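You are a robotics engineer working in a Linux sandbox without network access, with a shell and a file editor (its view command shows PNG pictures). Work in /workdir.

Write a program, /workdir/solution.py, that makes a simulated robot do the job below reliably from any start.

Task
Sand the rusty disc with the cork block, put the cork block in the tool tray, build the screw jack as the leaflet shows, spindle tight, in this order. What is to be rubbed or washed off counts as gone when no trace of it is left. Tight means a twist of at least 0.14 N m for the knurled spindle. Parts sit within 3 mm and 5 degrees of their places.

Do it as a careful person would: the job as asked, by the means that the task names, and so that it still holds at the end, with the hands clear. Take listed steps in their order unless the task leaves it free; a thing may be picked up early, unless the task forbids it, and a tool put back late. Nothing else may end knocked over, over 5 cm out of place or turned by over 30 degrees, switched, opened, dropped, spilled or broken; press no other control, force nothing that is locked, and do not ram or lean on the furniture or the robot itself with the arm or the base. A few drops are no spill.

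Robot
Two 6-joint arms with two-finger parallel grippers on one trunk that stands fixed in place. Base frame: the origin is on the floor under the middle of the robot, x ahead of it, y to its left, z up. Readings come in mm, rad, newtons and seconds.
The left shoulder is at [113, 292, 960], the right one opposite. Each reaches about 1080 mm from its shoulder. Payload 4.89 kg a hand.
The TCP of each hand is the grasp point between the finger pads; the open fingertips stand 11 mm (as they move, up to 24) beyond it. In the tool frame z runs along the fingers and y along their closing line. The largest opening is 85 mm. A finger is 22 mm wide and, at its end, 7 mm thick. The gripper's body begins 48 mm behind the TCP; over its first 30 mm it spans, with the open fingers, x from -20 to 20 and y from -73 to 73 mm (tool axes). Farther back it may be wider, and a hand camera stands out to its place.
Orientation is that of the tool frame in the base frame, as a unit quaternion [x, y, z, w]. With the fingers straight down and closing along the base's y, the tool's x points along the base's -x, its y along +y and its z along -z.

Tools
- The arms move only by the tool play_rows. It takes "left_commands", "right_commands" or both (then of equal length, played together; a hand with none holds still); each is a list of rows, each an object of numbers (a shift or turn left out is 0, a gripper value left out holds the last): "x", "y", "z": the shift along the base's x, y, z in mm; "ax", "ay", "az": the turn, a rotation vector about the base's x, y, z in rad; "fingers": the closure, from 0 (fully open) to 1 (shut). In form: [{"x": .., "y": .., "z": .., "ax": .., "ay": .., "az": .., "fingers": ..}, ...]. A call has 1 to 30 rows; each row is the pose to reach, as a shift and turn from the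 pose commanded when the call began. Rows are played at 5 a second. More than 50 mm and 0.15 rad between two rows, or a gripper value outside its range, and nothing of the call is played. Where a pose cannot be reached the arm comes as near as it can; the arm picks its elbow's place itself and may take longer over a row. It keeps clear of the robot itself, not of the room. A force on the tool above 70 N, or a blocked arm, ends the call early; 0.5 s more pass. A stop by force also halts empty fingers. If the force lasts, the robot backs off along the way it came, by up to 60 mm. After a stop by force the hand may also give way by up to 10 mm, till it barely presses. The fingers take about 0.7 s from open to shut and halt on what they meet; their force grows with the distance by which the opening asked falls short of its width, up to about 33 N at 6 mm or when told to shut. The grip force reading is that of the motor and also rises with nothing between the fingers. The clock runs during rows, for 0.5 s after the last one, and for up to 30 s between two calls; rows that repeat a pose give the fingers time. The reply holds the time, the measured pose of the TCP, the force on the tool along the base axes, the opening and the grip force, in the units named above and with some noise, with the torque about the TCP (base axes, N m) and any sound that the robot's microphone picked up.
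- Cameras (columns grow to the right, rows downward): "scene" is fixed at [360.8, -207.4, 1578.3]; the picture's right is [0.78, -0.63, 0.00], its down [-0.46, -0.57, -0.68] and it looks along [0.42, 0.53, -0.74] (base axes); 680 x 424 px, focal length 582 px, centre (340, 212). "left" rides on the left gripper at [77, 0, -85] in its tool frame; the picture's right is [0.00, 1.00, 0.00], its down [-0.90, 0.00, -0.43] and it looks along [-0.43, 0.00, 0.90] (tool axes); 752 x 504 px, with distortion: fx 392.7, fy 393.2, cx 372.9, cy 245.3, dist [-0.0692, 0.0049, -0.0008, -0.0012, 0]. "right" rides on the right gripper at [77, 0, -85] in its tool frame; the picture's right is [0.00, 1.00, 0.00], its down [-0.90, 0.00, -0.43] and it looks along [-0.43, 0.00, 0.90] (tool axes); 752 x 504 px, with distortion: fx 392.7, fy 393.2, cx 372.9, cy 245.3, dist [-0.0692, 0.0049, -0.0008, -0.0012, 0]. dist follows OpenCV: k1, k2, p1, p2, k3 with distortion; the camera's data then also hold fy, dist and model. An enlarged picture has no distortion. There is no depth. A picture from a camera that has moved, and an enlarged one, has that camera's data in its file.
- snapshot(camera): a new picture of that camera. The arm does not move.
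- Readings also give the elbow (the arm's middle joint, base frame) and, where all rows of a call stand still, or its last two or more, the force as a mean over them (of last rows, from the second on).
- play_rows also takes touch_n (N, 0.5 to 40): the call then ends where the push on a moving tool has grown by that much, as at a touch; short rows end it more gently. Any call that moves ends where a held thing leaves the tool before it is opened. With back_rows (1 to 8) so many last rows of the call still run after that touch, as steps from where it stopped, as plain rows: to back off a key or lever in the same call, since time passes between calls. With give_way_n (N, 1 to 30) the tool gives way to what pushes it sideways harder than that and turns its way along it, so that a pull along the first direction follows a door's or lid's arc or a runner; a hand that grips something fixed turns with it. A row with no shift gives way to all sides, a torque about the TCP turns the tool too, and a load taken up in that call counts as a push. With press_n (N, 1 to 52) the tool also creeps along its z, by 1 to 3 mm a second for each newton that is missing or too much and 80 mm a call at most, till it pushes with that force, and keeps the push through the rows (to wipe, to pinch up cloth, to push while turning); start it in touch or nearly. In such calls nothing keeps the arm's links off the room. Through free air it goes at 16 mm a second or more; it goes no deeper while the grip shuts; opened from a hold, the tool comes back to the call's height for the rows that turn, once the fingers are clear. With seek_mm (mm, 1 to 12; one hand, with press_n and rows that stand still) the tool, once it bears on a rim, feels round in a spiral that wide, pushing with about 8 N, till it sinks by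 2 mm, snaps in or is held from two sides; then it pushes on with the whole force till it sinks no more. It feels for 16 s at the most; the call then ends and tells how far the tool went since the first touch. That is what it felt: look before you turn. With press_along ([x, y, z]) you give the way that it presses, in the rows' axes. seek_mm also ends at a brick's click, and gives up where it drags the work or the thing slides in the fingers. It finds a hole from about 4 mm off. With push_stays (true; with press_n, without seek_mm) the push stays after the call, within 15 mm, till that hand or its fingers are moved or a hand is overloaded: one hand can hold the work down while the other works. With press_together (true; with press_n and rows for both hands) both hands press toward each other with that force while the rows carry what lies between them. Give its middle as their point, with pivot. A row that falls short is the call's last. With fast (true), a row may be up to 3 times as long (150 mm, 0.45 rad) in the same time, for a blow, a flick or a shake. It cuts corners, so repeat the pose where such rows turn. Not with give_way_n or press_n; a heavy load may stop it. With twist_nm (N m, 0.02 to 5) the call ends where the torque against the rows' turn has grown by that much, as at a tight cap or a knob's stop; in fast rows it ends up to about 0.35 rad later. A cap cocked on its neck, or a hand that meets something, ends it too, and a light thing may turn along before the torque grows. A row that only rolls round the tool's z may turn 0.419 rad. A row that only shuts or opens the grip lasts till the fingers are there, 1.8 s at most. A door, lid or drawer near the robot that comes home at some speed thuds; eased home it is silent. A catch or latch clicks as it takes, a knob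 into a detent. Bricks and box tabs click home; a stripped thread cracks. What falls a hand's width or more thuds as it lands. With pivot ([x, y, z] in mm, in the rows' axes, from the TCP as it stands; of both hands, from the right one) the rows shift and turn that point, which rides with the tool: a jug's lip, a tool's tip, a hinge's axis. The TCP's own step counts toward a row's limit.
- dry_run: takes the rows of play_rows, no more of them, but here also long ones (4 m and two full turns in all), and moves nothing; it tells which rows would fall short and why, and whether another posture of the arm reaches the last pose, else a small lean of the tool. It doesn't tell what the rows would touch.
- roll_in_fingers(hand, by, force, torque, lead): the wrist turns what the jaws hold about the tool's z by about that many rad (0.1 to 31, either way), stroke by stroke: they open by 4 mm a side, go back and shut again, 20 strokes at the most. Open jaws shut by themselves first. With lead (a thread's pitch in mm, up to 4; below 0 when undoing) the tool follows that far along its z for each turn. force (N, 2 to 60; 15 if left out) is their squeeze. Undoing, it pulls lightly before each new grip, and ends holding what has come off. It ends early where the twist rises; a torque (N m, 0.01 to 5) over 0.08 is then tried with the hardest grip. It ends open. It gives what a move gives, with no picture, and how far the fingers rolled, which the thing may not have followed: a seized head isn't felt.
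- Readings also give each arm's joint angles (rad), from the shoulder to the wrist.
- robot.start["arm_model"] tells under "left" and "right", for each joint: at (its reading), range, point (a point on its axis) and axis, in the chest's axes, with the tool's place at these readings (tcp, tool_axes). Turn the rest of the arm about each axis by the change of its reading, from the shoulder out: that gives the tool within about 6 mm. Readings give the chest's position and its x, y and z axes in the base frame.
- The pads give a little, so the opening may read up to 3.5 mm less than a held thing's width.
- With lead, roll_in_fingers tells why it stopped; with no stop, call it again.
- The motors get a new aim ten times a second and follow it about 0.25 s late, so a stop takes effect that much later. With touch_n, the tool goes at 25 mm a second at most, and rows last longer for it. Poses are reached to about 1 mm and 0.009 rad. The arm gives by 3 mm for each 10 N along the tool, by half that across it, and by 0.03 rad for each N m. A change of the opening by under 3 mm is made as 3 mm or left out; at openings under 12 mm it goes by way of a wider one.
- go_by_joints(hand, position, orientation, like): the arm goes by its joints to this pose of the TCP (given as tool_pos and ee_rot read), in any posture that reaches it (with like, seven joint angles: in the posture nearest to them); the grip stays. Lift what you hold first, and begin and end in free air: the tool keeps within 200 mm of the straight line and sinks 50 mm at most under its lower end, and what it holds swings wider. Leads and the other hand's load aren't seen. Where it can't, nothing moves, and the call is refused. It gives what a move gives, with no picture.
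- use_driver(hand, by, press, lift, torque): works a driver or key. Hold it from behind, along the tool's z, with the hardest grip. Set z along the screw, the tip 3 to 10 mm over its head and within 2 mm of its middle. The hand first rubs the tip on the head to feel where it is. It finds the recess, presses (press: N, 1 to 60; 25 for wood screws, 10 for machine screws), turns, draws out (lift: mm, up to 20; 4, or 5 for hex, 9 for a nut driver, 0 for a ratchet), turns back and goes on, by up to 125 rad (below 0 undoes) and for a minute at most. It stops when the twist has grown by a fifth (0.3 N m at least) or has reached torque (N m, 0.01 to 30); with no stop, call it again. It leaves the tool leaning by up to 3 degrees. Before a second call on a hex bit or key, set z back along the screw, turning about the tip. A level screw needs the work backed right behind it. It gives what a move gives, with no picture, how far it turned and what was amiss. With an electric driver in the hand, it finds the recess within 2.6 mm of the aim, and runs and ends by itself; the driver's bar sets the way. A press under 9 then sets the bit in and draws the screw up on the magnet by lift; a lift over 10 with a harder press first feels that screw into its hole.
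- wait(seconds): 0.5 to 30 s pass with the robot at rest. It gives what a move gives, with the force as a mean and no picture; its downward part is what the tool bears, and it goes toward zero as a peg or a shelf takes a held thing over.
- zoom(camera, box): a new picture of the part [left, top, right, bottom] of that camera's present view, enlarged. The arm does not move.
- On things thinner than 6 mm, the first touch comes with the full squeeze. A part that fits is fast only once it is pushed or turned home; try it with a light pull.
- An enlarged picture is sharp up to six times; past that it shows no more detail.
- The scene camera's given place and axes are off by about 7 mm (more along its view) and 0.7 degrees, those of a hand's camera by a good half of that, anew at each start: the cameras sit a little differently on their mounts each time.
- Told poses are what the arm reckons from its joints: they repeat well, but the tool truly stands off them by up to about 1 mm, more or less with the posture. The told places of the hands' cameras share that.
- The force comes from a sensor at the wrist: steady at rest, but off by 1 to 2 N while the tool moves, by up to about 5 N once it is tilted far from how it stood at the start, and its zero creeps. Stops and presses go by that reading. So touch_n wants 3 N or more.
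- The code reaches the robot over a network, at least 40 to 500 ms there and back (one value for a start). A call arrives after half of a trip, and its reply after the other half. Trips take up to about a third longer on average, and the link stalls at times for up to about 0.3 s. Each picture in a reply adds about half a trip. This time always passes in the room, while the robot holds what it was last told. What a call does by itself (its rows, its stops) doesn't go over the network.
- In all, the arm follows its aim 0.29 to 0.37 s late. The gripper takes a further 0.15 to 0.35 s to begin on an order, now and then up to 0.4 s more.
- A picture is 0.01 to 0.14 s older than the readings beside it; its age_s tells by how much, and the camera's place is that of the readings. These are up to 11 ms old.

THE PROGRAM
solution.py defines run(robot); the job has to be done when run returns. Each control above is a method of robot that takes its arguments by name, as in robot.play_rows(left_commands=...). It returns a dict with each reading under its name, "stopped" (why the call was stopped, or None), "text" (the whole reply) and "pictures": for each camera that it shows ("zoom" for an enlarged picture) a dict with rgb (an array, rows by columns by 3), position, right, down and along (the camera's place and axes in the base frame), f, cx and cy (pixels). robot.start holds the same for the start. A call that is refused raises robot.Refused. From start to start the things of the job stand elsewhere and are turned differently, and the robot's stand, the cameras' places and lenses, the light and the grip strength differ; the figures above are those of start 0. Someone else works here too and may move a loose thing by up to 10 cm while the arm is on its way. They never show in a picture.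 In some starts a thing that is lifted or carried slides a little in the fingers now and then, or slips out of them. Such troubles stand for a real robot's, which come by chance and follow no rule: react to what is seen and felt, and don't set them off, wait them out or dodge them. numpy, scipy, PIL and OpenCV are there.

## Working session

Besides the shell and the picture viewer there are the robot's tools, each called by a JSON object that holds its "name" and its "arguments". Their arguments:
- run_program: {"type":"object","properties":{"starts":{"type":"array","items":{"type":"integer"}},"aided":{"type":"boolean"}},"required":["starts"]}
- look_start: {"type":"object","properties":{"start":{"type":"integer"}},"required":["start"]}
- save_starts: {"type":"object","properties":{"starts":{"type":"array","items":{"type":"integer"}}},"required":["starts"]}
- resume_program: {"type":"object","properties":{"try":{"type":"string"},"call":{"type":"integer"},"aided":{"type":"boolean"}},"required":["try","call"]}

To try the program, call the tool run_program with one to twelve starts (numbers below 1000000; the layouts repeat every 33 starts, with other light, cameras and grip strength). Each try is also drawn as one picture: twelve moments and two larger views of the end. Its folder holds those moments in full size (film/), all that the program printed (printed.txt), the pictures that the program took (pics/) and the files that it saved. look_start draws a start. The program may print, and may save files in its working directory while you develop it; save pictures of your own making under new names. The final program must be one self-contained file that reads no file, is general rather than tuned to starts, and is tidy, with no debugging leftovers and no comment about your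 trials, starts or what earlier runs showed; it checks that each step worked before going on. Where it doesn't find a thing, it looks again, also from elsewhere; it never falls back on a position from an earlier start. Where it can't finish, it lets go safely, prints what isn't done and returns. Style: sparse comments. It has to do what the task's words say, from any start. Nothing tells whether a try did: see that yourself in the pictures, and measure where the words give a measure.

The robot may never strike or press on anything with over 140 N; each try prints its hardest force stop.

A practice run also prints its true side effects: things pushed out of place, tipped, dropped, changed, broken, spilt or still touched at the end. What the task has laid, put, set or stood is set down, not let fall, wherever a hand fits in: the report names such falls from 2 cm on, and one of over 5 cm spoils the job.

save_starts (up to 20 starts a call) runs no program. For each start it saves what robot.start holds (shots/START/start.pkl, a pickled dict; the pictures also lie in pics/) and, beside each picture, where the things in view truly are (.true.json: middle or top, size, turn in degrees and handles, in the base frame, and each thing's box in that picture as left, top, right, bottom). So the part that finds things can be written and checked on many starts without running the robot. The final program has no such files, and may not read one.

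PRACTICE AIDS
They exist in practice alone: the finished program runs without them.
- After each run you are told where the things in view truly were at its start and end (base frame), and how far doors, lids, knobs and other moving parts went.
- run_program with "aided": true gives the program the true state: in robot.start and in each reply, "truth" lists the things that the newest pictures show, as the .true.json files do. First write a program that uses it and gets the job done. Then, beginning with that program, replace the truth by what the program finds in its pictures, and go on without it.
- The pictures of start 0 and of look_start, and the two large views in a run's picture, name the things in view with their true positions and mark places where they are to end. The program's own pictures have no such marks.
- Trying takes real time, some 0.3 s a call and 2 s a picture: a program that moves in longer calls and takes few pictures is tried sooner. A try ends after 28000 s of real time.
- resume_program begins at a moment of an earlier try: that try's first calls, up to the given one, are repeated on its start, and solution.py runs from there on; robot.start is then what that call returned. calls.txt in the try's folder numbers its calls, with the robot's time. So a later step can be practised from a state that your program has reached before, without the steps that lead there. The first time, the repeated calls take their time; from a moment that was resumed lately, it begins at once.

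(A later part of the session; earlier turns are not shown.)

{"name": "run_program", "arguments": {"starts": [281,1253,2254,3255,4256,5257,6258,7259,8260,9261,10262,11263]}}

```text
start 281: the program ran to its end; ended at 512 s after 193 calls; force stops 0; side effects: none; picture: runs/036_start281/film.png
truly, at the start (base frame, mm): cork block middle [649.0, -368.0, 756.0], turned 46.0 degrees; rusty disc middle [658.0, -551.0, 763.0], turned -45.0 degrees; tool tray top [538.0, -535.0, 744.0], turned -44.0 degrees; thrust ring middle [841.0, -296.0, 773.0], turned -148.0 degrees; jack saddle middle [744.0, -388.0, 754.0], turned -83.0 degrees; knurled spindle middle [943.0, -225.0, 760.0], turned 89.0 degrees; tool tray middle [538.0, -535.0, 747.0], turned -44.0 degrees; vice screw bar middle [682.0, 4.0, 846.0], turned to 0.0 degrees (shut 0.0, open 200.0); vice jaw middle [735.0, 57.0, 870.0], slid to 0.0 (shut 0.0, open 80.0); jack leaflet middle [865.0, -603.0, 873.0], turned -135.0 degrees
truly, at the end (base frame, mm): cork block middle [541.0, -539.0, 760.0], turned 35.0 degrees; rusty disc middle [764.0, -466.0, 871.0], turned -15.0 degrees; tool tray top [538.0, -535.0, 744.0], turned -44.0 degrees; thrust ring middle [764.0, -466.0, 838.0], turned -149.0 degrees; jack saddle middle [764.0, -466.0, 857.0], turned -98.0 degrees; knurled spindle middle [764.0, -466.0, 826.0], turned 51.0 degrees; jack leaflet middle [865.0, -603.0, 873.0], turned -135.0 degrees; tool tray middle [538.0, -535.0, 747.0], turned -44.0 degrees
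truly, parts that move: vice screw bar turns from 0 (shut) to 200 (open) degrees: 0 at the start, 0 to 0 on the way, 0 at the end; vice jaw slides from 0 (shut) to 80 (open) mm: 0 at the start, 0 to 0 on the way, 0 at the end
The job is done.

start 1253: the program ran to its end; ended at 591 s after 208 calls; force stops 0; side effects: none; picture: runs/036_start1253/film.png
truly, at the start (base frame, mm): cork block middle [729.0, 164.0, 756.0], turned -90.0 degrees; rusty disc middle [855.0, 125.0, 763.0], turned 0.0 degrees; tool tray top [833.0, 30.0, 744.0], turned -96.0 degrees; thrust ring middle [805.0, 420.0, 773.0], turned -84.0 degrees; jack saddle middle [724.0, 311.0, 754.0], turned 81.0 degrees; knurled spindle middle [884.0, 331.0, 760.0], turned 85.0 degrees; vice screw bar middle [480.0, 535.0, 846.0], turned to 0.0 degrees (shut 0.0, open 200.0); vice jaw middle [480.0, 610.0, 870.0], slid to 0.0 (shut 0.0, open 80.0); tool tray middle [833.0, 30.0, 747.0], turned -96.0 degrees
truly, at the end (base frame, mm): cork block middle [833.0, 29.0, 760.0], turned 174.0 degrees; rusty disc middle [870.0, 259.0, 871.0], turned 15.0 degrees; tool tray top [833.0, 30.0, 744.0], turned -96.0 degrees; thrust ring middle [870.0, 260.0, 838.0], turned -84.0 degrees; jack saddle middle [870.0, 260.0, 857.0], turned 51.0 degrees; knurled spindle middle [870.0, 260.0, 826.0], turned 87.0 degrees; jack leaflet middle [1039.0, 260.0, 873.0], turned -90.0 degrees; tool tray middle [833.0, 30.0, 747.0], turned -96.0 degrees
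truly, parts that move: vice screw bar turns from 0 (shut) to 200 (open) degrees: 0 at the start, 0 to 0 on the way, 0 at the end; vice jaw slides from 0 (shut) to 80 (open) mm: 0 at the start, 0 to 0 on the way, 0 at the end; bottom left small parts cabinet drawer slides from 0 (shut) to 125 (open) mm: 0 at the start, 0 to 0 on the way, 0 at the end
The job is done.

start 2254: the program ran to its end; ended at 576 s after 226 calls; force stops 0; side effects: none; picture: runs/036_start2254/film.png
truly, at the start (base frame, mm): cork block middle [741.0, 183.0, 756.0], turned -91.0 degrees; rusty disc middle [855.0, 175.0, 763.0], turned 0.0 degrees; tool tray top [822.0, 59.0, 744.0], turned -99.0 degrees; thrust ring middle [775.0, 480.0, 773.0], turned -90.0 degrees; jack saddle middle [798.0, 378.0, 754.0], turned 155.0 degrees; knurled spindle middle [855.0, 538.0, 760.0], turned -153.0 degrees; vice screw bar middle [480.0, 585.0, 846.0], turned to 0.0 degrees (shut 0.0, open 200.0); vice jaw middle [480.0, 660.0, 870.0], slid to 0.0 (shut 0.0, open 80.0); top tool cabinet drawer middle [819.0, -400.0, 872.0], slid to 0.0 (shut 0.0, open 375.0)
truly, at the end (base frame, mm): cork block middle [821.0, 57.0, 760.0], turned 171.0 degrees; rusty disc middle [870.0, 311.0, 871.0], turned 14.0 degrees; tool tray top [822.0, 59.0, 744.0], turned -99.0 degrees; thrust ring middle [870.0, 310.0, 838.0], turned -120.0 degrees; jack saddle middle [870.0, 310.0, 857.0], turned 140.0 degrees; knurled spindle middle [870.0, 310.0, 826.0], turned -158.0 degrees; jack leaflet middle [1039.0, 373.0, 873.0], turned -90.0 degrees; tool tray middle [822.0, 59.0, 747.0], turned -99.0 degrees; vice screw bar middle [480.0, 585.0, 846.0], turned to 0.0 degrees (shut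 0.0, open 200.0)
truly, parts that move: vice screw bar turns from 0 (shut) to 200 (open) degrees: 0 at the start, 0 to 0 on the way, 0 at the end; vice jaw slides from 0 (shut) to 80 (open) mm: 0 at the start, 0 to 0 on the way, 0 at the end; top tool cabinet drawer slides from 0 (shut) to 375 (open) mm: 0 at the start, 0 to 0 on the way, 0 at the end; bottom left small parts cabinet drawer slides from 0 (shut) to 125 (open) mm: 0 at the start, 0 to 0 on the way, 0 at the end; second tool cabinet drawer slides from 0 (shut) to 375 (open) mm: 0 at the start, 0 to 0 on the way, 0 at the end
The job is done.

start 3255: the program ran to its end; ended at 594 s after 222 calls; force stops 0; side effects: none; picture: runs/036_start3255/film.png
truly, at the start (base frame, mm): cork block middle [768.0, 143.0, 756.0], turned 64.0 degrees; rusty disc middle [855.0, 125.0, 763.0], turned 0.0 degrees; tool tray top [775.0, 18.0, 744.0], turned -83.0 degrees; thrust ring middle [825.0, 417.0, 773.0], turned -88.0 degrees; jack saddle middle [752.0, 318.0, 754.0], turned -36.0 degrees; knurled spindle middle [814.0, 514.0, 760.0], turned -10.0 degrees; vice screw bar middle [480.0, 535.0, 846.0], turned to 0.0 degrees (shut 0.0, open 200.0); vice jaw middle [480.0, 610.0, 870.0], slid to 0.0 (shut 0.0, open 80.0); tool tray middle [775.0, 18.0, 747.0], turned -83.0 degrees
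truly, at the end (base frame, mm): cork block middle [775.0, 19.0, 760.0], turned 7.0 degrees; rusty disc middle [870.0, 260.0, 871.0], turned 16.0 degrees; tool tray top [775.0, 18.0, 744.0], turned -83.0 degrees; thrust ring middle [870.0, 260.0, 838.0], turned -103.0 degrees; jack saddle middle [870.0, 260.0, 857.0], turned -21.0 degrees; knurled spindle middle [870.0, 260.0, 826.0], turned -128.0 degrees; jack leaflet middle [1030.0, 229.0, 873.0], turned -87.0 degrees; tool tray middle [775.0, 18.0, 747.0], turned -83.0 degrees
truly, parts that move: vice screw bar turns from 0 (shut) to 200 (open) degrees: 0 at the start, 0 to 0 on the way, 0 at the end; vice jaw slides from 0 (shut) to 80 (open) mm: 0 at the start, 0 to 0 on the way, 0 at the end
The job is done.

start 4256: the program ran to its end; ended at 532 s after 196 calls; force stops 0; side effects: none; picture: runs/036_start4256/film.png
truly, at the start (base frame, mm): cork block middle [729.0, 164.0, 756.0], turned -90.0 degrees; rusty disc middle [855.0, 125.0, 763.0], turned 0.0 degrees; tool tray top [833.0, 30.0, 744.0], turned -96.0 degrees; thrust ring middle [805.0, 420.0, 773.0], turned -84.0 degrees; jack saddle middle [724.0, 311.0, 754.0], turned 81.0 degrees; knurled spindle middle [884.0, 331.0, 760.0], turned 85.0 degrees; vice screw bar middle [480.0, 535.0, 846.0], turned to 0.0 degrees (shut 0.0, open 200.0); vice jaw middle [480.0, 610.0, 870.0], slid to 0.0 (shut 0.0, open 80.0)
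truly, at the end (base frame, mm): cork block middle [835.0, 31.0, 760.0], turned 177.0 degrees; rusty disc middle [870.0, 260.0, 871.0], turned 14.0 degrees; tool tray top [833.0, 30.0, 744.0], turned -96.0 degrees; thrust ring middle [870.0, 260.0, 838.0], turned -113.0 degrees; jack saddle middle [870.0, 260.0, 857.0], turned 65.0 degrees; knurled spindle middle [870.0, 260.0, 826.0], turned -148.0 degrees; jack leaflet middle [1039.0, 260.0, 873.0], turned -90.0 degrees; tool tray middle [833.0, 30.0, 747.0], turned -96.0 degrees; vice screw bar middle [480.0, 535.0, 846.0], turned to 0.0 degrees (shut 0.0, open 200.0)
truly, parts that move: vice screw bar turns from 0 (shut) to 200 (open) degrees: 0 at the start, 0 to 0 on the way, 0 at the end; vice jaw slides from 0 (shut) to 80 (open) mm: 0 at the start, 0 to 0 on the way, 0 at the end
The job is done.

start 5257: the program ran to its end; ended at 579 s after 221 calls; force stops 0; side effects: none; picture: runs/036_start5257/film.png
truly, at the start (base frame, mm): cork block middle [741.0, 183.0, 756.0], turned -91.0 degrees; rusty disc middle [855.0, 175.0, 763.0], turned 0.0 degrees; tool tray top [822.0, 59.0, 744.0], turned -99.0 degrees; thrust ring middle [775.0, 480.0, 773.0], turned -90.0 degrees; jack saddle middle [798.0, 378.0, 754.0], turned 155.0 degrees; knurled spindle middle [855.0, 538.0, 760.0], turned -153.0 degrees; vice screw bar middle [480.0, 585.0, 846.0], turned to 0.0 degrees (shut 0.0, open 200.0); vice jaw middle [480.0, 660.0, 870.0], slid to 0.0 (shut 0.0, open 80.0); tool tray middle [822.0, 59.0, 747.0], turned -99.0 degrees; top tool cabinet drawer middle [819.0, -400.0, 872.0], slid to 0.0 (shut 0.0, open 375.0)
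truly, at the end (base frame, mm): cork block middle [820.0, 57.0, 760.0], turned 171.0 degrees; rusty disc middle [870.0, 310.0, 871.0], turned 15.0 degrees; tool tray top [822.0, 59.0, 744.0], turned -99.0 degrees; thrust ring middle [870.0, 310.0, 838.0], turned -115.0 degrees; jack saddle middle [870.0, 310.0, 857.0], turned 139.0 degrees; knurled spindle middle [870.0, 310.0, 826.0], turned -159.0 degrees; jack leaflet middle [1039.0, 373.0, 873.0], turned -90.0 degrees; tool tray middle [822.0, 59.0, 747.0], turned -99.0 degrees; vice screw bar middle [480.0, 585.0, 846.0], turned to 0.0 degrees (shut 0.0, open 200.0)
truly, parts that move: vice screw bar turns from 0 (shut) to 200 (open) degrees: 0 at the start, 0 to 0 on the way, 0 at the end; vice jaw slides from 0 (shut) to 80 (open) mm: 0 at the start, 0 to 0 on the way, 0 at the end; top tool cabinet drawer slides from 0 (shut) to 375 (open) mm: 0 at the start, 0 to 0 on the way, 0 at the end; bottom left small parts cabinet drawer slides from 0 (shut) to 125 (open) mm: 0 at the start, 0 to 0 on the way, 0 at the end; second tool cabinet drawer slides from 0 (shut) to 375 (open) mm: 0 at the start, 0 to 0 on the way, 0 at the end
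The job is done.

start 6258: the program ran to its end; ended at 628 s after 261 calls; force stops 0; side effects: none; picture: runs/036_start6258/film.png
truly, at the start (base frame, mm): cork block middle [768.0, 143.0, 756.0], turned 64.0 degrees; rusty disc middle [855.0, 125.0, 763.0], turned 0.0 degrees; tool tray top [775.0, 18.0, 744.0], turned -83.0 degrees; thrust ring middle [825.0, 417.0, 773.0], turned -88.0 degrees; jack saddle middle [752.0, 318.0, 754.0], turned -36.0 degrees; knurled spindle middle [814.0, 514.0, 760.0], turned -10.0 degrees; vice screw bar middle [480.0, 535.0, 846.0], turned to 0.0 degrees (shut 0.0, open 200.0); vice jaw middle [480.0, 610.0, 870.0], slid to 0.0 (shut 0.0, open 80.0); tool tray middle [775.0, 18.0, 747.0], turned -83.0 degrees
truly, at the end (base frame, mm): cork block middle [778.0, 18.0, 760.0], turned 7.0 degrees; rusty disc middle [870.0, 260.0, 871.0], turned 15.0 degrees; tool tray top [775.0, 18.0, 744.0], turned -83.0 degrees; thrust ring middle [870.0, 260.0, 838.0], turned -82.0 degrees; jack saddle middle [870.0, 260.0, 857.0], turned -65.0 degrees; knurled spindle middle [870.0, 260.0, 826.0], turned 90.0 degrees; jack leaflet middle [1030.0, 229.0, 873.0], turned -87.0 degrees; tool tray middle [775.0, 18.0, 747.0], turned -83.0 degrees; vice screw bar middle [480.0, 535.0, 846.0], turned to 0.0 degrees (shut 0.0, open 200.0)
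truly, parts that move: vice screw bar turns from 0 (shut) to 200 (open) degrees: 0 at the start, 0 to 0 on the way, 0 at the end; vice jaw slides from 0 (shut) to 80 (open) mm: 0 at the start, 0 to 0 on the way, 0 at the end
Setback: the fingers did not close on the spindle
Setback: the ring does not sit in its place
The job is done.

start 7259: the program ran to its end; ended at 566 s after 218 calls; force stops 0; side effects: none; picture: runs/036_start7259/film.png
truly, at the start (base frame, mm): cork block middle [729.0, 164.0, 756.0], turned -90.0 degrees; rusty disc middle [855.0, 125.0, 763.0], turned 0.0 degrees; tool tray top [833.0, 30.0, 744.0], turned -96.0 degrees; thrust ring middle [805.0, 420.0, 773.0], turned -84.0 degrees; jack saddle middle [724.0, 311.0, 754.0], turned 81.0 degrees; knurled spindle middle [884.0, 331.0, 760.0], turned 85.0 degrees; vice screw bar middle [480.0, 535.0, 846.0], turned to 0.0 degrees (shut 0.0, open 200.0); vice jaw middle [480.0, 610.0, 870.0], slid to 0.0 (shut 0.0, open 80.0)
truly, at the end (base frame, mm): cork block middle [834.0, 27.0, 760.0], turned 174.0 degrees; rusty disc middle [869.0, 261.0, 871.0], turned 8.0 degrees; tool tray top [833.0, 30.0, 744.0], turned -96.0 degrees; thrust ring middle [870.0, 260.0, 838.0], turned -101.0 degrees; jack saddle middle [870.0, 260.0, 857.0], turned 65.0 degrees; knurled spindle middle [870.0, 260.0, 826.0], turned -147.0 degrees; jack leaflet middle [1039.0, 260.0, 873.0], turned -90.0 degrees; tool tray middle [833.0, 30.0, 747.0], turned -96.0 degrees; vice screw bar middle [480.0, 535.0, 846.0], turned to 0.0 degrees (shut 0.0, open 200.0)
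truly, parts that move: vice screw bar turns from 0 (shut) to 200 (open) degrees: 0 at the start, 0 to 0 on the way, 0 at the end; vice jaw slides from 0 (shut) to 80 (open) mm: 0 at the start, 0 to 0 on the way, 0 at the end; bottom left small parts cabinet drawer slides from 0 (shut) to 125 (open) mm: 0 at the start, 0 to 0 on the way, 0 at the end; top tool cabinet drawer slides from 0 (shut) to 375 (open) mm: 0 at the start, 0 to 0 on the way, 0 at the end; bottom middle small parts cabinet drawer slides from 0 (shut) to 125 (open) mm: 0 at the start, 0 to 0 on the way, 0 at the end
Setback: the fingers do not get around the ring
The job is done.

start 8260: the program ran to its end; ended at 589 s after 218 calls; force stops 0; side effects: none; picture: runs/036_start8260/film.png
truly, at the start (base frame, mm): cork block middle [741.0, 183.0, 756.0], turned -91.0 degrees; rusty disc middle [855.0, 175.0, 763.0], turned 0.0 degrees; tool tray top [822.0, 59.0, 744.0], turned -99.0 degrees; thrust ring middle [775.0, 480.0, 773.0], turned -90.0 degrees; jack saddle middle [798.0, 378.0, 754.0], turned 155.0 degrees; knurled spindle middle [855.0, 538.0, 760.0], turned -153.0 degrees; vice screw bar middle [480.0, 585.0, 846.0], turned to 0.0 degrees (shut 0.0, open 200.0); vice jaw middle [480.0, 660.0, 870.0], slid to 0.0 (shut 0.0, open 80.0)
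truly, at the end (base frame, mm): cork block middle [822.0, 56.0, 760.0], turned 171.0 degrees; rusty disc middle [870.0, 310.0, 871.0], turned 15.0 degrees; tool tray top [822.0, 59.0, 744.0], turned -99.0 degrees; jack saddle middle [870.0, 310.0, 857.0], turned 140.0 degrees; knurled spindle middle [870.0, 310.0, 826.0], turned -156.0 degrees; jack leaflet middle [1039.0, 373.0, 873.0], turned -90.0 degrees; tool tray middle [822.0, 59.0, 747.0], turned -99.0 degrees; vice screw bar middle [480.0, 585.0, 846.0], turned to 0.0 degrees (shut 0.0, open 200.0)
truly, parts that move: vice screw bar turns from 0 (shut) to 200 (open) degrees: 0 at the start, 0 to 0 on the way, 0 at the end; vice jaw slides from 0 (shut) to 80 (open) mm: 0 at the start, 0 to 0 on the way, 0 at the end; top tool cabinet drawer slides from 0 (shut) to 375 (open) mm: 0 at the start, 0 to 0 on the way, 0 at the end; second tool cabinet drawer slides from 0 (shut) to 375 (open) mm: 0 at the start, 0 to 0 on the way, 0 at the end
The job is done.

start 9261: the program ran to its end; ended at 585 s after 222 calls; force stops 0; side effects: none; picture: runs/036_start9261/film.png
truly, at the start (base frame, mm): cork block middle [768.0, 143.0, 756.0], turned 64.0 degrees; rusty disc middle [855.0, 125.0, 763.0], turned 0.0 degrees; tool tray top [775.0, 18.0, 744.0], turned -83.0 degrees; thrust ring middle [825.0, 417.0, 773.0], turned -88.0 degrees; jack saddle middle [752.0, 318.0, 754.0], turned -36.0 degrees; knurled spindle middle [814.0, 514.0, 760.0], turned -10.0 degrees; vice screw bar middle [480.0, 535.0, 846.0], turned to 0.0 degrees (shut 0.0, open 200.0); vice jaw middle [480.0, 610.0, 870.0], slid to 0.0 (shut 0.0, open 80.0); tool tray middle [775.0, 18.0, 747.0],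 turned -83.0 degrees
truly, at the end (base frame, mm): cork block middle [778.0, 19.0, 760.0], turned 7.0 degrees; rusty disc middle [870.0, 260.0, 871.0], turned 15.0 degrees; tool tray top [775.0, 18.0, 744.0], turned -83.0 degrees; jack saddle middle [870.0, 260.0, 857.0], turned -69.0 degrees; knurled spindle middle [870.0, 260.0, 826.0], turned -132.0 degrees; jack leaflet middle [1030.0, 229.0, 873.0], turned -87.0 degrees; tool tray middle [775.0, 18.0, 747.0], turned -83.0 degrees; vice screw bar middle [480.0, 535.0, 846.0], turned to 0.0 degrees (shut 0.0, open 200.0)
truly, parts that move: vice screw bar turns from 0 (shut) to 200 (open) degrees: 0 at the start, 0 to 0 on the way, 0 at the end; vice jaw slides from 0 (shut) to 80 (open) mm: 0 at the start, 0 to 0 on the way, 0 at the end; bottom left small parts cabinet drawer slides from 0 (shut) to 125 (open) mm: 0 at the start, 0 to 0 on the way, 0 at the end
The job is done.

start 10262: the program ran to its end; ended at 536 s after 198 calls; force stops 0; side effects: none; picture: runs/036_start10262/film.png
truly, at the start (base frame, mm): cork block middle [729.0, 164.0, 756.0], turned -90.0 degrees; rusty disc middle [855.0, 125.0, 763.0], turned 0.0 degrees; tool tray top [833.0, 30.0, 744.0], turned -96.0 degrees; thrust ring middle [805.0, 420.0, 773.0], turned -84.0 degrees; jack saddle middle [724.0, 311.0, 754.0], turned 81.0 degrees; knurled spindle middle [884.0, 331.0, 760.0], turned 85.0 degrees; vice screw bar middle [480.0, 535.0, 846.0], turned to 0.0 degrees (shut 0.0, open 200.0); vice jaw middle [480.0, 610.0, 870.0], slid to 0.0 (shut 0.0, open 80.0); top tool cabinet drawer middle [819.0, -450.0, 872.0], slid to 0.0 (shut 0.0, open 375.0); tool tray middle [833.0, 30.0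, 747.0], turned -96.0 degrees; second tool cabinet drawer middle [819.0, -450.0, 779.0], slid to 0.0 (shut 0.0, open 375.0)
truly, at the end (base frame, mm): cork block middle [833.0, 30.0, 760.0], turned 174.0 degrees; rusty disc middle [870.0, 260.0, 871.0], turned 14.0 degrees; tool tray top [833.0, 30.0, 744.0], turned -96.0 degrees; thrust ring middle [870.0, 260.0, 838.0], turned -84.0 degrees; jack saddle middle [870.0, 260.0, 857.0], turned 51.0 degrees; knurled spindle middle [870.0, 260.0, 826.0], turned -153.0 degrees; jack leaflet middle [1039.0, 260.0, 873.0], turned -90.0 degrees; tool tray middle [833.0, 30.0, 747.0], turned -96.0 degrees; vice screw bar middle [480.0, 535.0, 846.0], turned to 0.0 degrees (shut 0.0, open 200.0)
truly, parts that move: vice screw bar turns from 0 (shut) to 200 (open) degrees: 0 at the start, 0 to 0 on the way, 0 at the end; vice jaw slides from 0 (shut) to 80 (open) mm: 0 at the start, 0 to 0 on the way, 0 at the end; top tool cabinet drawer slides from 0 (shut) to 375 (open) mm: 0 at the start, 0 to 0 on the way, 0 at the end; second tool cabinet drawer slides from 0 (shut) to 375 (open) mm: 0 at the start, 0 to 0 on the way, 0 at the end
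The job is done.

start 11263: the program ran to its end; ended at 644 s after 236 calls; force stops 0; side effects: none; picture: runs/036_start11263/film.png
truly, at the start (base frame, mm): cork block middle [741.0, 183.0, 756.0], turned -91.0 degrees; rusty disc middle [855.0, 175.0, 763.0], turned 0.0 degrees; tool tray top [822.0, 59.0, 744.0], turned -99.0 degrees; thrust ring middle [775.0, 480.0, 773.0], turned -90.0 degrees; jack saddle middle [798.0, 378.0, 754.0], turned 155.0 degrees; knurled spindle middle [855.0, 538.0, 760.0], turned -153.0 degrees; vice screw bar middle [480.0, 585.0, 846.0], turned to 0.0 degrees (shut 0.0, open 200.0); vice jaw middle [480.0, 660.0, 870.0], slid to 0.0 (shut 0.0, open 80.0); tool tray middle [822.0, 59.0, 747.0], turned -99.0 degrees
truly, at the end (base frame, mm): cork block middle [823.0, 57.0, 760.0], turned 171.0 degrees; rusty disc middle [870.0, 310.0, 871.0], turned 21.0 degrees; tool tray top [822.0, 59.0, 744.0], turned -99.0 degrees; thrust ring middle [870.0, 310.0, 838.0], turned -83.0 degrees; jack saddle middle [870.0, 310.0, 857.0], turned 139.0 degrees; knurled spindle middle [870.0, 310.0, 826.0], turned -167.0 degrees; jack leaflet middle [1039.0, 373.0, 873.0], turned -90.0 degrees; tool tray middle [822.0, 59.0, 747.0], turned -99.0 degrees; vice screw bar middle [480.0, 585.0, 846.0], turned to 0.0 degrees (shut 0.0, open 200.0)
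truly, parts that move: vice screw bar turns from 0 (shut) to 200 (open) degrees: 0 at the start, 0 to 0 on the way, 0 at the end; vice jaw slides from 0 (shut) to 80 (open) mm: 0 at the start, 0 to 0 on the way, 0 at the end; top tool cabinet drawer slides from 0 (shut) to 375 (open) mm: 0 at the start, 0 to 0 on the way, 0 at the end; second tool cabinet drawer slides from 0 (shut) to 375 (open) mm: 0 at the start, 0 to 0 on the way, 0 at the end
Setback: the disc slipped out of the fingers
The job is done.
```

```bash
cd /workdir; ls; ls dev dev/src; wc -l dev/src/*.py; ls runs 2>/dev/null | tail -20
```

```text
dev
pics
runs
shots
solution.py
start0
dev:
S.py
a.txt
arm0.py
b.txt
cal1.py
chroma.pkl
e1.py
e2.py
e3.py
e4.py
e5.py
e6.py
ed.py
final.sh
fits.pkl
gb.pkl
kin.py
lib0.py
log.py
m.png
mk.sh
mont.py
mounts.pkl
o1.py
o2.py
o3.py
o4.py
o5.py
o6.py
o7.py
par.sh
res.py
sheet.py
sheet0.png
sheet1.png
sheet2.png
src
sum.sh
t1.py
t10.py
t11.py
t12.py
t13.py
t14.py
t15.py
t16.py
t17.py
t18.py
t19.py
t2.py
t20.py
t21.py
t22.py
t23.py
t24.py
t25.py
t26.py
t27.py
t28.py
t29.py
t3.py
t30.py
t31.py
t32.py
t33.py
t34.py
t35.py
t36.py
t37.py
t38.py
t39.py
t4.py
t4.txt
t40.py
t41.py
t42.py
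t43.py
t44.py
t5.py
t6.py
t7.py
t8.py
t9.py
tab.py
util.py
v.py
x.py

dev/src:
a_kin.py
b_shapes.py
c_arm.py
d_view.py
e_fit.py
f_plan.py
g_scene.py
h_job.py
  104 dev/src/a_kin.py
  193 dev/src/b_shapes.py
  130 dev/src/c_arm.py
  173 dev/src/d_view.py
  167 dev/src/e_fit.py
  181 dev/src/f_plan.py
  290 dev/src/g_scene.py
  438 dev/src/h_job.py
 1676 total
034_start248
034_start249
034_start250
034_start251
034_start252
034_start272
034_start281
035_start247
036_start10262
036_start11263
036_start1253
036_start2254
036_start281
036_start3255
036_start4256
036_start5257
036_start6258
036_start7259
036_start8260
036_start9261
```

```bash
cd /workdir; cat dev/src/h_job.py
```

```text
STROKE = (18.0, 6.0)
TWIST = 0.25


class Job(Scene):
    def __init__(self, robot):
        super().__init__(robot)
        self.sanded = self.tight = self.troubled = False
        self.snags, self.mishaps = [], 0

    def planner(self, name=None):
        return Planner(self.arm, self.obstacles(name), self.snags)

    def go_near(self, position, axes, gap=None):
        self.travel(self.arm.kinematics.joints(position, axes), gap)

    def clear_off(self):
        """Moves the hand up or back, whichever has more room; gives why it was stopped, if both were."""
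        arm, planner = self.arm, self.planner()
        ways = [UP] if self.load is not None else [-arm.axes[:, 2], unit(UP - arm.axes[:, 2]), UP]

        def crowding(way):
            rooms = np.array([planner.room(arm.position + far * way, arm.axes, arm.gap) for far in (8, 20, 35, 50)])
            return np.exp(-np.maximum(rooms, -10) / 4).sum()

        for way in sorted(ways, key=crowding):
            stopped = arm.line(arm.position + 50 * way, touch_n=10)
            if not stopped:
                break
        return stopped

    def recheck_load(self, view):
        """Notes where the thing has slid by more than the camera errs; rounded edges make it seem farther off."""
        expected, axes = self.held(), self.arm.axes
        ray = unit(expected.position - view.eye)
        score, thing = fit_in_hand(expected.at(expected.position + 1.5 * ray), view, axes)
        shift = thing.position - 1.5 * ray - expected.position
        errors = [abs(shift @ ray) / 4.5, np.linalg.norm(np.cross(shift, ray)) / 1.6,
                  np.linalg.norm(turn_between(expected.axes, thing.axes)) / 0.08]
        LOG("inhand", expected.name, score, np.array(errors), shift @ axes, np.degrees(turn_between(expected.axes, thing.axes) @ axes)[1])
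        if score > 0.35 and max(errors) > 1:
            likely, doubt = np.diag([1.5, 1.5, 5.0]) ** 2, 0.2 * np.eye(3) + 4 * np.outer(ray, ray)
            shift = likely @ np.linalg.solve(likely + doubt, shift)
            self.load = Thing(thing.name, self.load.position + shift @ axes, axes.T @ thing.axes)

    def pick(self, name, errands, holds=HOLDS):
        """Takes a thing so that it can be brought to one goal of each errand; False where no hold serves."""
        watched = [n for n in LOOSE if n == name or (n in self.things and not self.on_jack(n))]
        for _ in range(4):
            plan = self.planner(name).choose(self.things[name], holds[name], [errand() for errand in errands])
            if plan is None:
                return False
            hold, pose, gap = plan
            position, axes = hand_for(hold.load, pose)
            self.go_near(position - STANDOFF * axes[:, 2], axes, gap)
            view = self.snapshot()
            moved = [n for n in watched if not self.update(n, view)]
            if not moved:
                break
            for other in moved:
                self.find(other, self.things[other].position)
            stayed = name in moved and np.linalg.norm(self.things[name].position - pose.position) < 3
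            watched = [] if stayed else [name]
        else:
            raise Trouble(f"the {name} is not where it was seen")
        thing = self.things[name]
        pose = min(alike(thing), key=lambda p: np.linalg.norm(turn_between(pose.axes, p.axes)))
        position, axes = hand_for(hold.load, pose)
        LOG("pick", name, "cost", hold.cost, "gap", gap, "z", axes[:, 2], "at", thing.position, thing.axis)
        self.missing[name] = thing.position
        self.snags.append((position, axes))
        self.check(self.arm.line(position - 8 * axes[:, 2], axes, step=5, touch_n=6))
        if not self.arm.line(position, axes, step=3, rest=1, touch_n=6):
            self.arm.settle(position, axes)
        if np.linalg.norm(position - self.arm.position) > 2.5:
            raise Trouble(f"the fingers do not get around the {name}")
        self.arm.grip(0)
        if abs(self.arm.gap - hold.width + 1) > 3.5:
            self.arm.grip(gap)
            raise Trouble(f"the fingers did not close on the {name}")
        del self.things[name], self.missing[name], self.snags[-1]
        self.mishaps = 0
        self.width = hold.width
        self.load = hold.load.at(hold.load.position + (position - self.arm.position) @ axes * [1, 0, 1])
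        self.check(self.arm.line(position + 40 * UP, axes, rest=1))
        height = self.held().position[2]
        self.recheck_load(self.snapshot())
        if self.held().position[2] < height - 6:
            self.arm.line(position, axes, step=3, touch_n=5)
            self.check()
            self.release()
            raise Trouble(f"the {name} slid toward the fingertips")
        return True

    def lower(self, errand, carrier=None):
        """Brings the held thing down on one of the errand's goals until it touches, and gives that pose."""
        for _ in range(4):
            _, goal = self.planner().way_to_put(self.load, self.width, errand(), self.arm.q)
            if goal is None:
                raise Misheld(f"the {self.load.name} cannot be brought there as it is held")
            position, axes = hand_for(self.load, goal.pose)
            self.go_near(position + (goal.entry + 28) * UP, axes)
            view = self.snapshot()
            self.recheck_load(view)
            if carrier and not self.update(carrier, view, 3.0 if carrier == "tray" else 0.5):
                if carrier == "tray":
                    self.find(carrier, self.things[carrier].position)
                    continue
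            goal = min(errand(), key=lambda g: np.linalg.norm(g.pose.position - goal.pose.position)
                       + 100 * np.linalg.norm(turn_between(g.pose.axes, goal.pose.axes)))
            LOG("lower", self.load.name, "shift", hand_for(self.load, goal.pose)[0] - position, "z", axes[:, 2])
            if np.linalg.norm(turn_between(axes, hand_for(self.load, goal.pose)[1])) < 0.06:
                break
        position, axes = hand_for(self.load, goal.pose)
        above = position + (goal.entry + 5) * UP
        if not self.arm.line(above, axes, step=5, rest=1, touch_n=6):
            self.arm.settle(above, axes)
            self.arm.line(position - 8 * UP, axes, step=1.5, touch_n=5)
        self.check()
        LOG("touch", self.arm.position - position)
        return goal.pose

    def release(self):
        thing, self.load = self.held(), None
        self.things[thing.name], self.missing[thing.name] = thing, thing.position
        self.arm.grip(min(self.width + 12, OPEN))
        self.check(self.clear_off())
        self.confirm(thing)

    def free_places(self, name):
        """Goals on the open table, from where the thing is easy to take again."""
        room, others, planner, sites, goals = self.room[0], self.others(name), self.planner(name), [], []
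        near = self.things[name].position if name in self.things else self.held().position
        for point in room.place(lattice(50, 280, 25) + [-85, 100, 0]):
            space = min(other.distance(point + np.outer([5, 20, 40], UP)).min() for other in others)
            if space > 40:
                sites.append((np.linalg.norm(point - near) / 400 + max(70 - space, 0) / 15, point))
        for height, axes, cost, holds in LAYS[name]:
            options = (Goal(Thing(name, point + height * UP, spin), cost=cost + more)
                       for more, point in sorted(sites, key=first) for spin in spins(12, axes=axes))
            goals += islice((goal for goal in options if any(
                way[0] < 1.2 for hold in holds for way in planner.ways_to_take(goal.pose, hold))), 80)
        return goals

    def set_down(self):
        name = self.load.name
        places = self.free_places(name)
        self.lower(lambda: places)
        self.release()

    def shift(self, name):
        """Moves a thing to a free place."""
        places = self.free_places(name)
        if not self.pick(name, [lambda: places], SHIFTS):
            return False
        self.set_down()
        return True

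    def drag(self, name):
        """Draws a thing that no hold reaches toward open table, under the shut fingertips."""
        thing, others, shifts = self.things[name], self.others(name) + self.room[1:], []
        outline = thing.place(thing.shape.edges[:, :3])

        def space(shift):
            return min(other.distance(outline + shift).min() for other in others)

        for far, angle in product((20, 40, 60), np.radians(range(0, 360, 15))):
            shift = far * level(angle)
            x, y, _ = self.room[0].local(thing.position + shift)
            unhindered = all(space(part * shift) > min(space(0), 1) - 1.5 for part in np.arange(1, 7) / 6)
            if x > -170 and y > -270 and unhindered:
                shifts.append(shift)
        shifts.sort(key=lambda shift: -min(space(shift), 25) - np.linalg.norm(shift) / 10)
        plan = None if self.on_jack(name) else self.planner(name).way_to_drag(thing, shifts)
        if plan is None:
            return False
        shift, position, axes = plan
        LOG("drag", name, shift, position, axes[:, 2])
        self.arm.grip(0)
        self.go_near(position + 40 * UP, axes)
        self.missing[name] = thing.position
        self.arm.line(position - 5 * UP, axes, step=2, touch_n=3)
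        if self.arm.position[2] < position[2] + 6:
            start = self.arm.position
            self.arm.play([(start + part * shift, axes) for part in np.r_[0, 0, np.linspace(0, 1, 20), 1]],
                          press_n=6, press_along=[0, 0, -1])
        self.check(self.arm.line(self.arm.position + 42 * UP))
        self.confirm(thing.at(thing.position + shift))
        return True

    def take(self, name, errands):
        """Takes a thing for the errands, after moving it or its neighbours where there is too little room."""
        if self.load is not None and self.load.name != name:
            self.set_down()
        for _ in range(4):
            if self.load is not None or self.pick(name, errands):
                return
            if not any(self.shift(other) for other in self.in_the_way(name, errands)) and not self.drag(name):
                break
        self.missing[name] = self.things[name].position
        raise Trouble(f"there is no way to take the {name}")

    def in_the_way(self, name, errands):
        for other in ["spindle", "saddle", "ring"] + ([] if self.sanded else ["block"]):
            if other != name and other in self.things and not self.on_jack(other):
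                planner = Planner(self.arm, [thing for thing in self.obstacles(name) if thing.name != other])
                if planner.choose(self.things[name], HOLDS[name], [errand() for errand in errands]):
                    yield other
        yield name

    def sanding_places(self):
        disc = self.things["disc"]
        sway = [(x, y, 0) for x, y in corners(STROKE[0] + 2, STROKE[1] + 2)]
        return [Goal(Thing("block", disc.position + 19.5 * UP, axes), sway=sway) for axes in spins(24, axes=disc.axes)]

    def tray_places(self):
        tray, goals = self.things["tray"], []
        for x, y, angle in product((0, -8, 8, -16, 16, -26, 26), (0, -7, 7, -14, 14),
                                   (0, 0.22, -0.22, 0.45, -0.45, 1.57)):
            feet = np.array([(*corner, 0) for corner in corners(40, 24)]) @ turn_z(angle).T + [x, y, 0]
            margin = ([59.8, 44.8] - abs(feet[:, :2])).min()
            goals += [Goal(Thing("block", tray.place([x, y, 20]), axes), cost=max(16 - margin, 0) / 10)
                      for axes in spins(2, axes=tray.axes @ turn_z(angle)) if margin > 4]
        return goals

    def bed(self):
        holder = self.things["holder"]
        return Thing("disc", holder.place(23.5 * UP), holder.axes)

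    def bedded(self):
        disc = self.things.get("disc")
        return disc is not None and np.linalg.norm(disc.position - self.bed().position) < 3.5 and disc.axis[2] > 0.99

    def warmth_of_disc(self, q):
        self.travel(q)
        view = self.snapshot()
        if not self.update("disc", view, 1.0):
            self.confirm(self.things["disc"])
            if not self.bedded():
                raise Trouble("the disc has left its holder")
        points = self.things["disc"].place(spots(np.arange(2, 23, 2.5), 3.5))
        return sample(view.warmth(1.5), view.project(points))

    def regrip(self, block):
        """Takes the block higher up while it rests on the disc, as rubbing makes it creep between the fingers."""
        tips = self.arm.spheres(self.arm.q, self.width)[:12, 2].min() - block.position[2] + 16
        LOG("tips", tips)
        if tips < 10:
            self.arm.grip(self.width + 10)
            self.arm.line(self.arm.position + (16 - tips) * UP, step=3, rest=1)
            self.arm.grip(0)
            axes = self.arm.axes
            self.load = Thing("block", (block.position - self.arm.position) @ axes, axes.T @ block.axes)

    def rub(self, rounds):
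        goal = self.lower(self.sanding_places)
        position, axes = hand_for(self.load, goal)
        if abs(self.arm.position[2] - position[2]) > 5:
            raise Trouble("the block did not come to rest on the disc")
        phases = np.arange(1, 31) * 2 * np.pi / 30
        offsets = np.column_stack([STROKE[0] * np.sin(5 * phases), STROKE[1] * np.sin(phases), 0 * phases])
        for _ in range(rounds):
            self.regrip(goal)
            middle = np.r_[position[:2], self.arm.position[2]]
            self.check(self.arm.play([(middle + goal.axes @ offset, axes) for offset in offsets],
                                     press_n=12, press_along=[0, 0, -1]))
        self.check(self.arm.line(self.arm.position + 35 * UP, axes))

    def sand(self):
        if self.sanded:
            return
        if not self.bedded():
            places = [Goal(pose, 4.0) for pose in alike(self.bed())]
            self.take("disc", [lambda: places])
            self.lower(lambda: places)
            self.release()
        self.take("block", [self.sanding_places, self.tray_places])
        if not self.bedded():
            raise Trouble("the disc does not lie in its holder")
        q = self.arm.viewpoint(self.things["disc"].position, 230, None, 0.15, -0.36, self.obstacles(), self.load)
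        before = self.warmth_of_disc(q)
        for rounds in (3, 2, 2, 2, 3, 3, 3):
            self.rub(rounds)
            warmth = self.warmth_of_disc(q)
            LOG("rust", np.percentile(warmth, [5, 50, 95, 100]), np.percentile(before - warmth, [5, 50, 95, 100]))
            if np.median(warmth) < 0.3 and np.ptp(warmth) < 0.2 and np.percentile(before - warmth, 95) < 0.03:
                self.sanded = True
                return
            before = warmth
        raise Misheld("the rust does not come off")

    def stowed(self):
        if "block" not in self.things:
            return False
        block = self.things["block"]
        feet = self.things["tray"].local(block.place([(x, y, -16) for x, y in corners(40, 24)]))
        LOG("stowed?", feet.mean(axis=0), abs(feet - 4 * UP).max(axis=0))
        return (abs(feet - 4 * UP) < [62, 47, 4]).all()

    def stow(self):
        if not self.stowed():
            self.take("block", [self.tray_places])
            self.lower(self.tray_places, "tray")
            self.release()
            if not self.stowed():
                raise Trouble("the block does not lie in the tray")

    def stands(self, name):
        return self.on_jack(name) and self.things[name].axis[2] > 0.99

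    def seated(self, name):
        if not self.stands(name):
            return False
        thing = self.things[name]
        offset = thing.position - self.seat(name).position
        LOG("seated?", name, offset, np.degrees(np.arccos(min(1,thing.axis[2]))))
        return np.linalg.norm(offset) < (1.5 if name == "disc" else 2.6) and thing.axis[2] > 0.997

    def insert(self, name):
        carrier, _, entry = SEATS[name]

        def places():
            seat = self.seat(name)
            return [Goal(pose, entry) for pose in alike(seat.at(seat.position + LET_GO.get(name, 0) * UP))]

        self.take(name, [places])
        goal = self.lower(places, carrier)
        if name != "disc" and self.held().position[2] - goal.position[2] > 2.6:
            self.arm.play([(self.arm.position, self.arm.axes)] * 4, press_n=9, seek_mm=3, press_along=[0, 0, -1])
            self.check()
            LOG("seek", self.held().position - goal.position)
            self.recheck_load(self.snapshot())
        if self.held().position[2] - goal.position[2] > 3.2 or abs(self.held().axis[2]) < 0.99:
            raise Trouble(f"the {name} did not go into its place")
        self.release()

    def screw(self):
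        if self.tight:
            return
        if not self.stands("spindle"):
            self.insert("spindle")
        if not self.stands("spindle"):
            raise Trouble("the spindle does not stand in the body")
        spindle, seat = self.things["spindle"], self.seat("spindle")
        hold = next(top_holds("spindle", 40, -5))
        ways = list(self.planner("spindle").ways_to_take(seat.at(np.r_[seat.position[:2], spindle.position[2]]), hold))
        if not ways:
            raise Trouble("there is no way to take the spindle's collar")
        _, _, pose, gap = min(ways, key=first)
        position, axes = hand_for(hold.load, pose)
        self.go_near(position + 50 * UP, axes, gap)
        self.check(self.arm.line(position, axes, step=5, rest=1, touch_n=6))
        self.arm.settle(position, axes)
        for _ in range(3):
            reply = self.arm.note(self.robot.roll_in_fingers(hand=self.arm.hand, by=31, lead=4, torque=TWIST))
            LOG("roll", reply["stopped"], reply.get("fingers rolled"), self.arm.position - position)
            if reply["stopped"]:
                break
        sunk = position[2] - self.arm.position[2]
        self.check(self.arm.line(self.arm.position + 55 * UP))
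        self.confirm(spindle.at(np.r_[seat.position[:2], spindle.position[2] - sunk]))
        self.tight = "torque asked" in (reply["stopped"] or "") and self.seated("spindle")
        if not self.tight:
            raise Trouble("the spindle is not home and tight")

    def stack(self, name):
        if not self.seated(name):
            self.insert(name)
            if not self.seated(name):
                raise Trouble(f"the {name} does not sit in its place")

    def review(self):
        for name in ("tray", "block", "disc"):
            self.confirm(self.things[name])
        self.stow()
        self.stack("disc")

    def back_off(self):
        if self.load is None and self.arm.gap < 10:
            self.arm.grip(20)
        if self.room and clearance(self.arm.spheres(self.arm.q, self.arm.gap, self.load), self.obstacles()) < 25:
            self.clear_off()

    def attempt(self, step, tries=12):
        while tries > 0:
            try:
                if self.troubled:
                    self.troubled = False
                    self.back_off()
                self.check()
                for name, near in list(self.missing.items()):
                    self.find(name, near)
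                if self.load is not None and self.mishaps > 1:
                    self.set_down()
                step()
                return True
            except Exception as trouble:
                LOG(__import__("traceback").format_exc() if not isinstance(trouble, Trouble) else "")
                print("Setback:", trouble)
                weight, self.troubled = getattr(trouble, "weight", 1), True
                self.mishaps += weight
                tries -= weight
        return False

    def let_go_here(self):
        self.arm.line(self.arm.position - 290 * UP, touch_n=5)
        self.load = None
        self.arm.grip(min(self.width + 12, OPEN))
        self.clear_off()

    def withdraw(self):
        """Sets down what is still held, and takes the hand away from the work."""
        for step in (self.set_down, self.set_down, self.let_go_here):
            self.missing, self.mishaps = {}, 0
            if self.load is not None:
                self.attempt(step, 1)
        if self.room:
            self.missing = {}
            self.attempt(lambda: self.look(self.room[0].place([-60, 0, 15]), 400), 3)


def run(robot):
    job = Job(robot)
    steps = [("find the things", job.survey),
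             ("sand the disc", job.sand),
             ("put the block in the tray", job.stow),
             ("screw the spindle in tight", job.screw),
             ("put the ring on the spindle", lambda: job.stack("ring")),
             ("put the saddle on the spindle", lambda: job.stack("saddle")),
             ("lay the disc in the saddle", lambda: job.stack("disc")),
             ("check the result", job.review)]
    while steps and job.attempt(steps[0][1]):
        LOG("done", steps[0][0])
        steps.pop(0)
    job.withdraw()
    print("Not done: " + "; ".join(title for title, _ in steps) if steps else "The job is done.")
```

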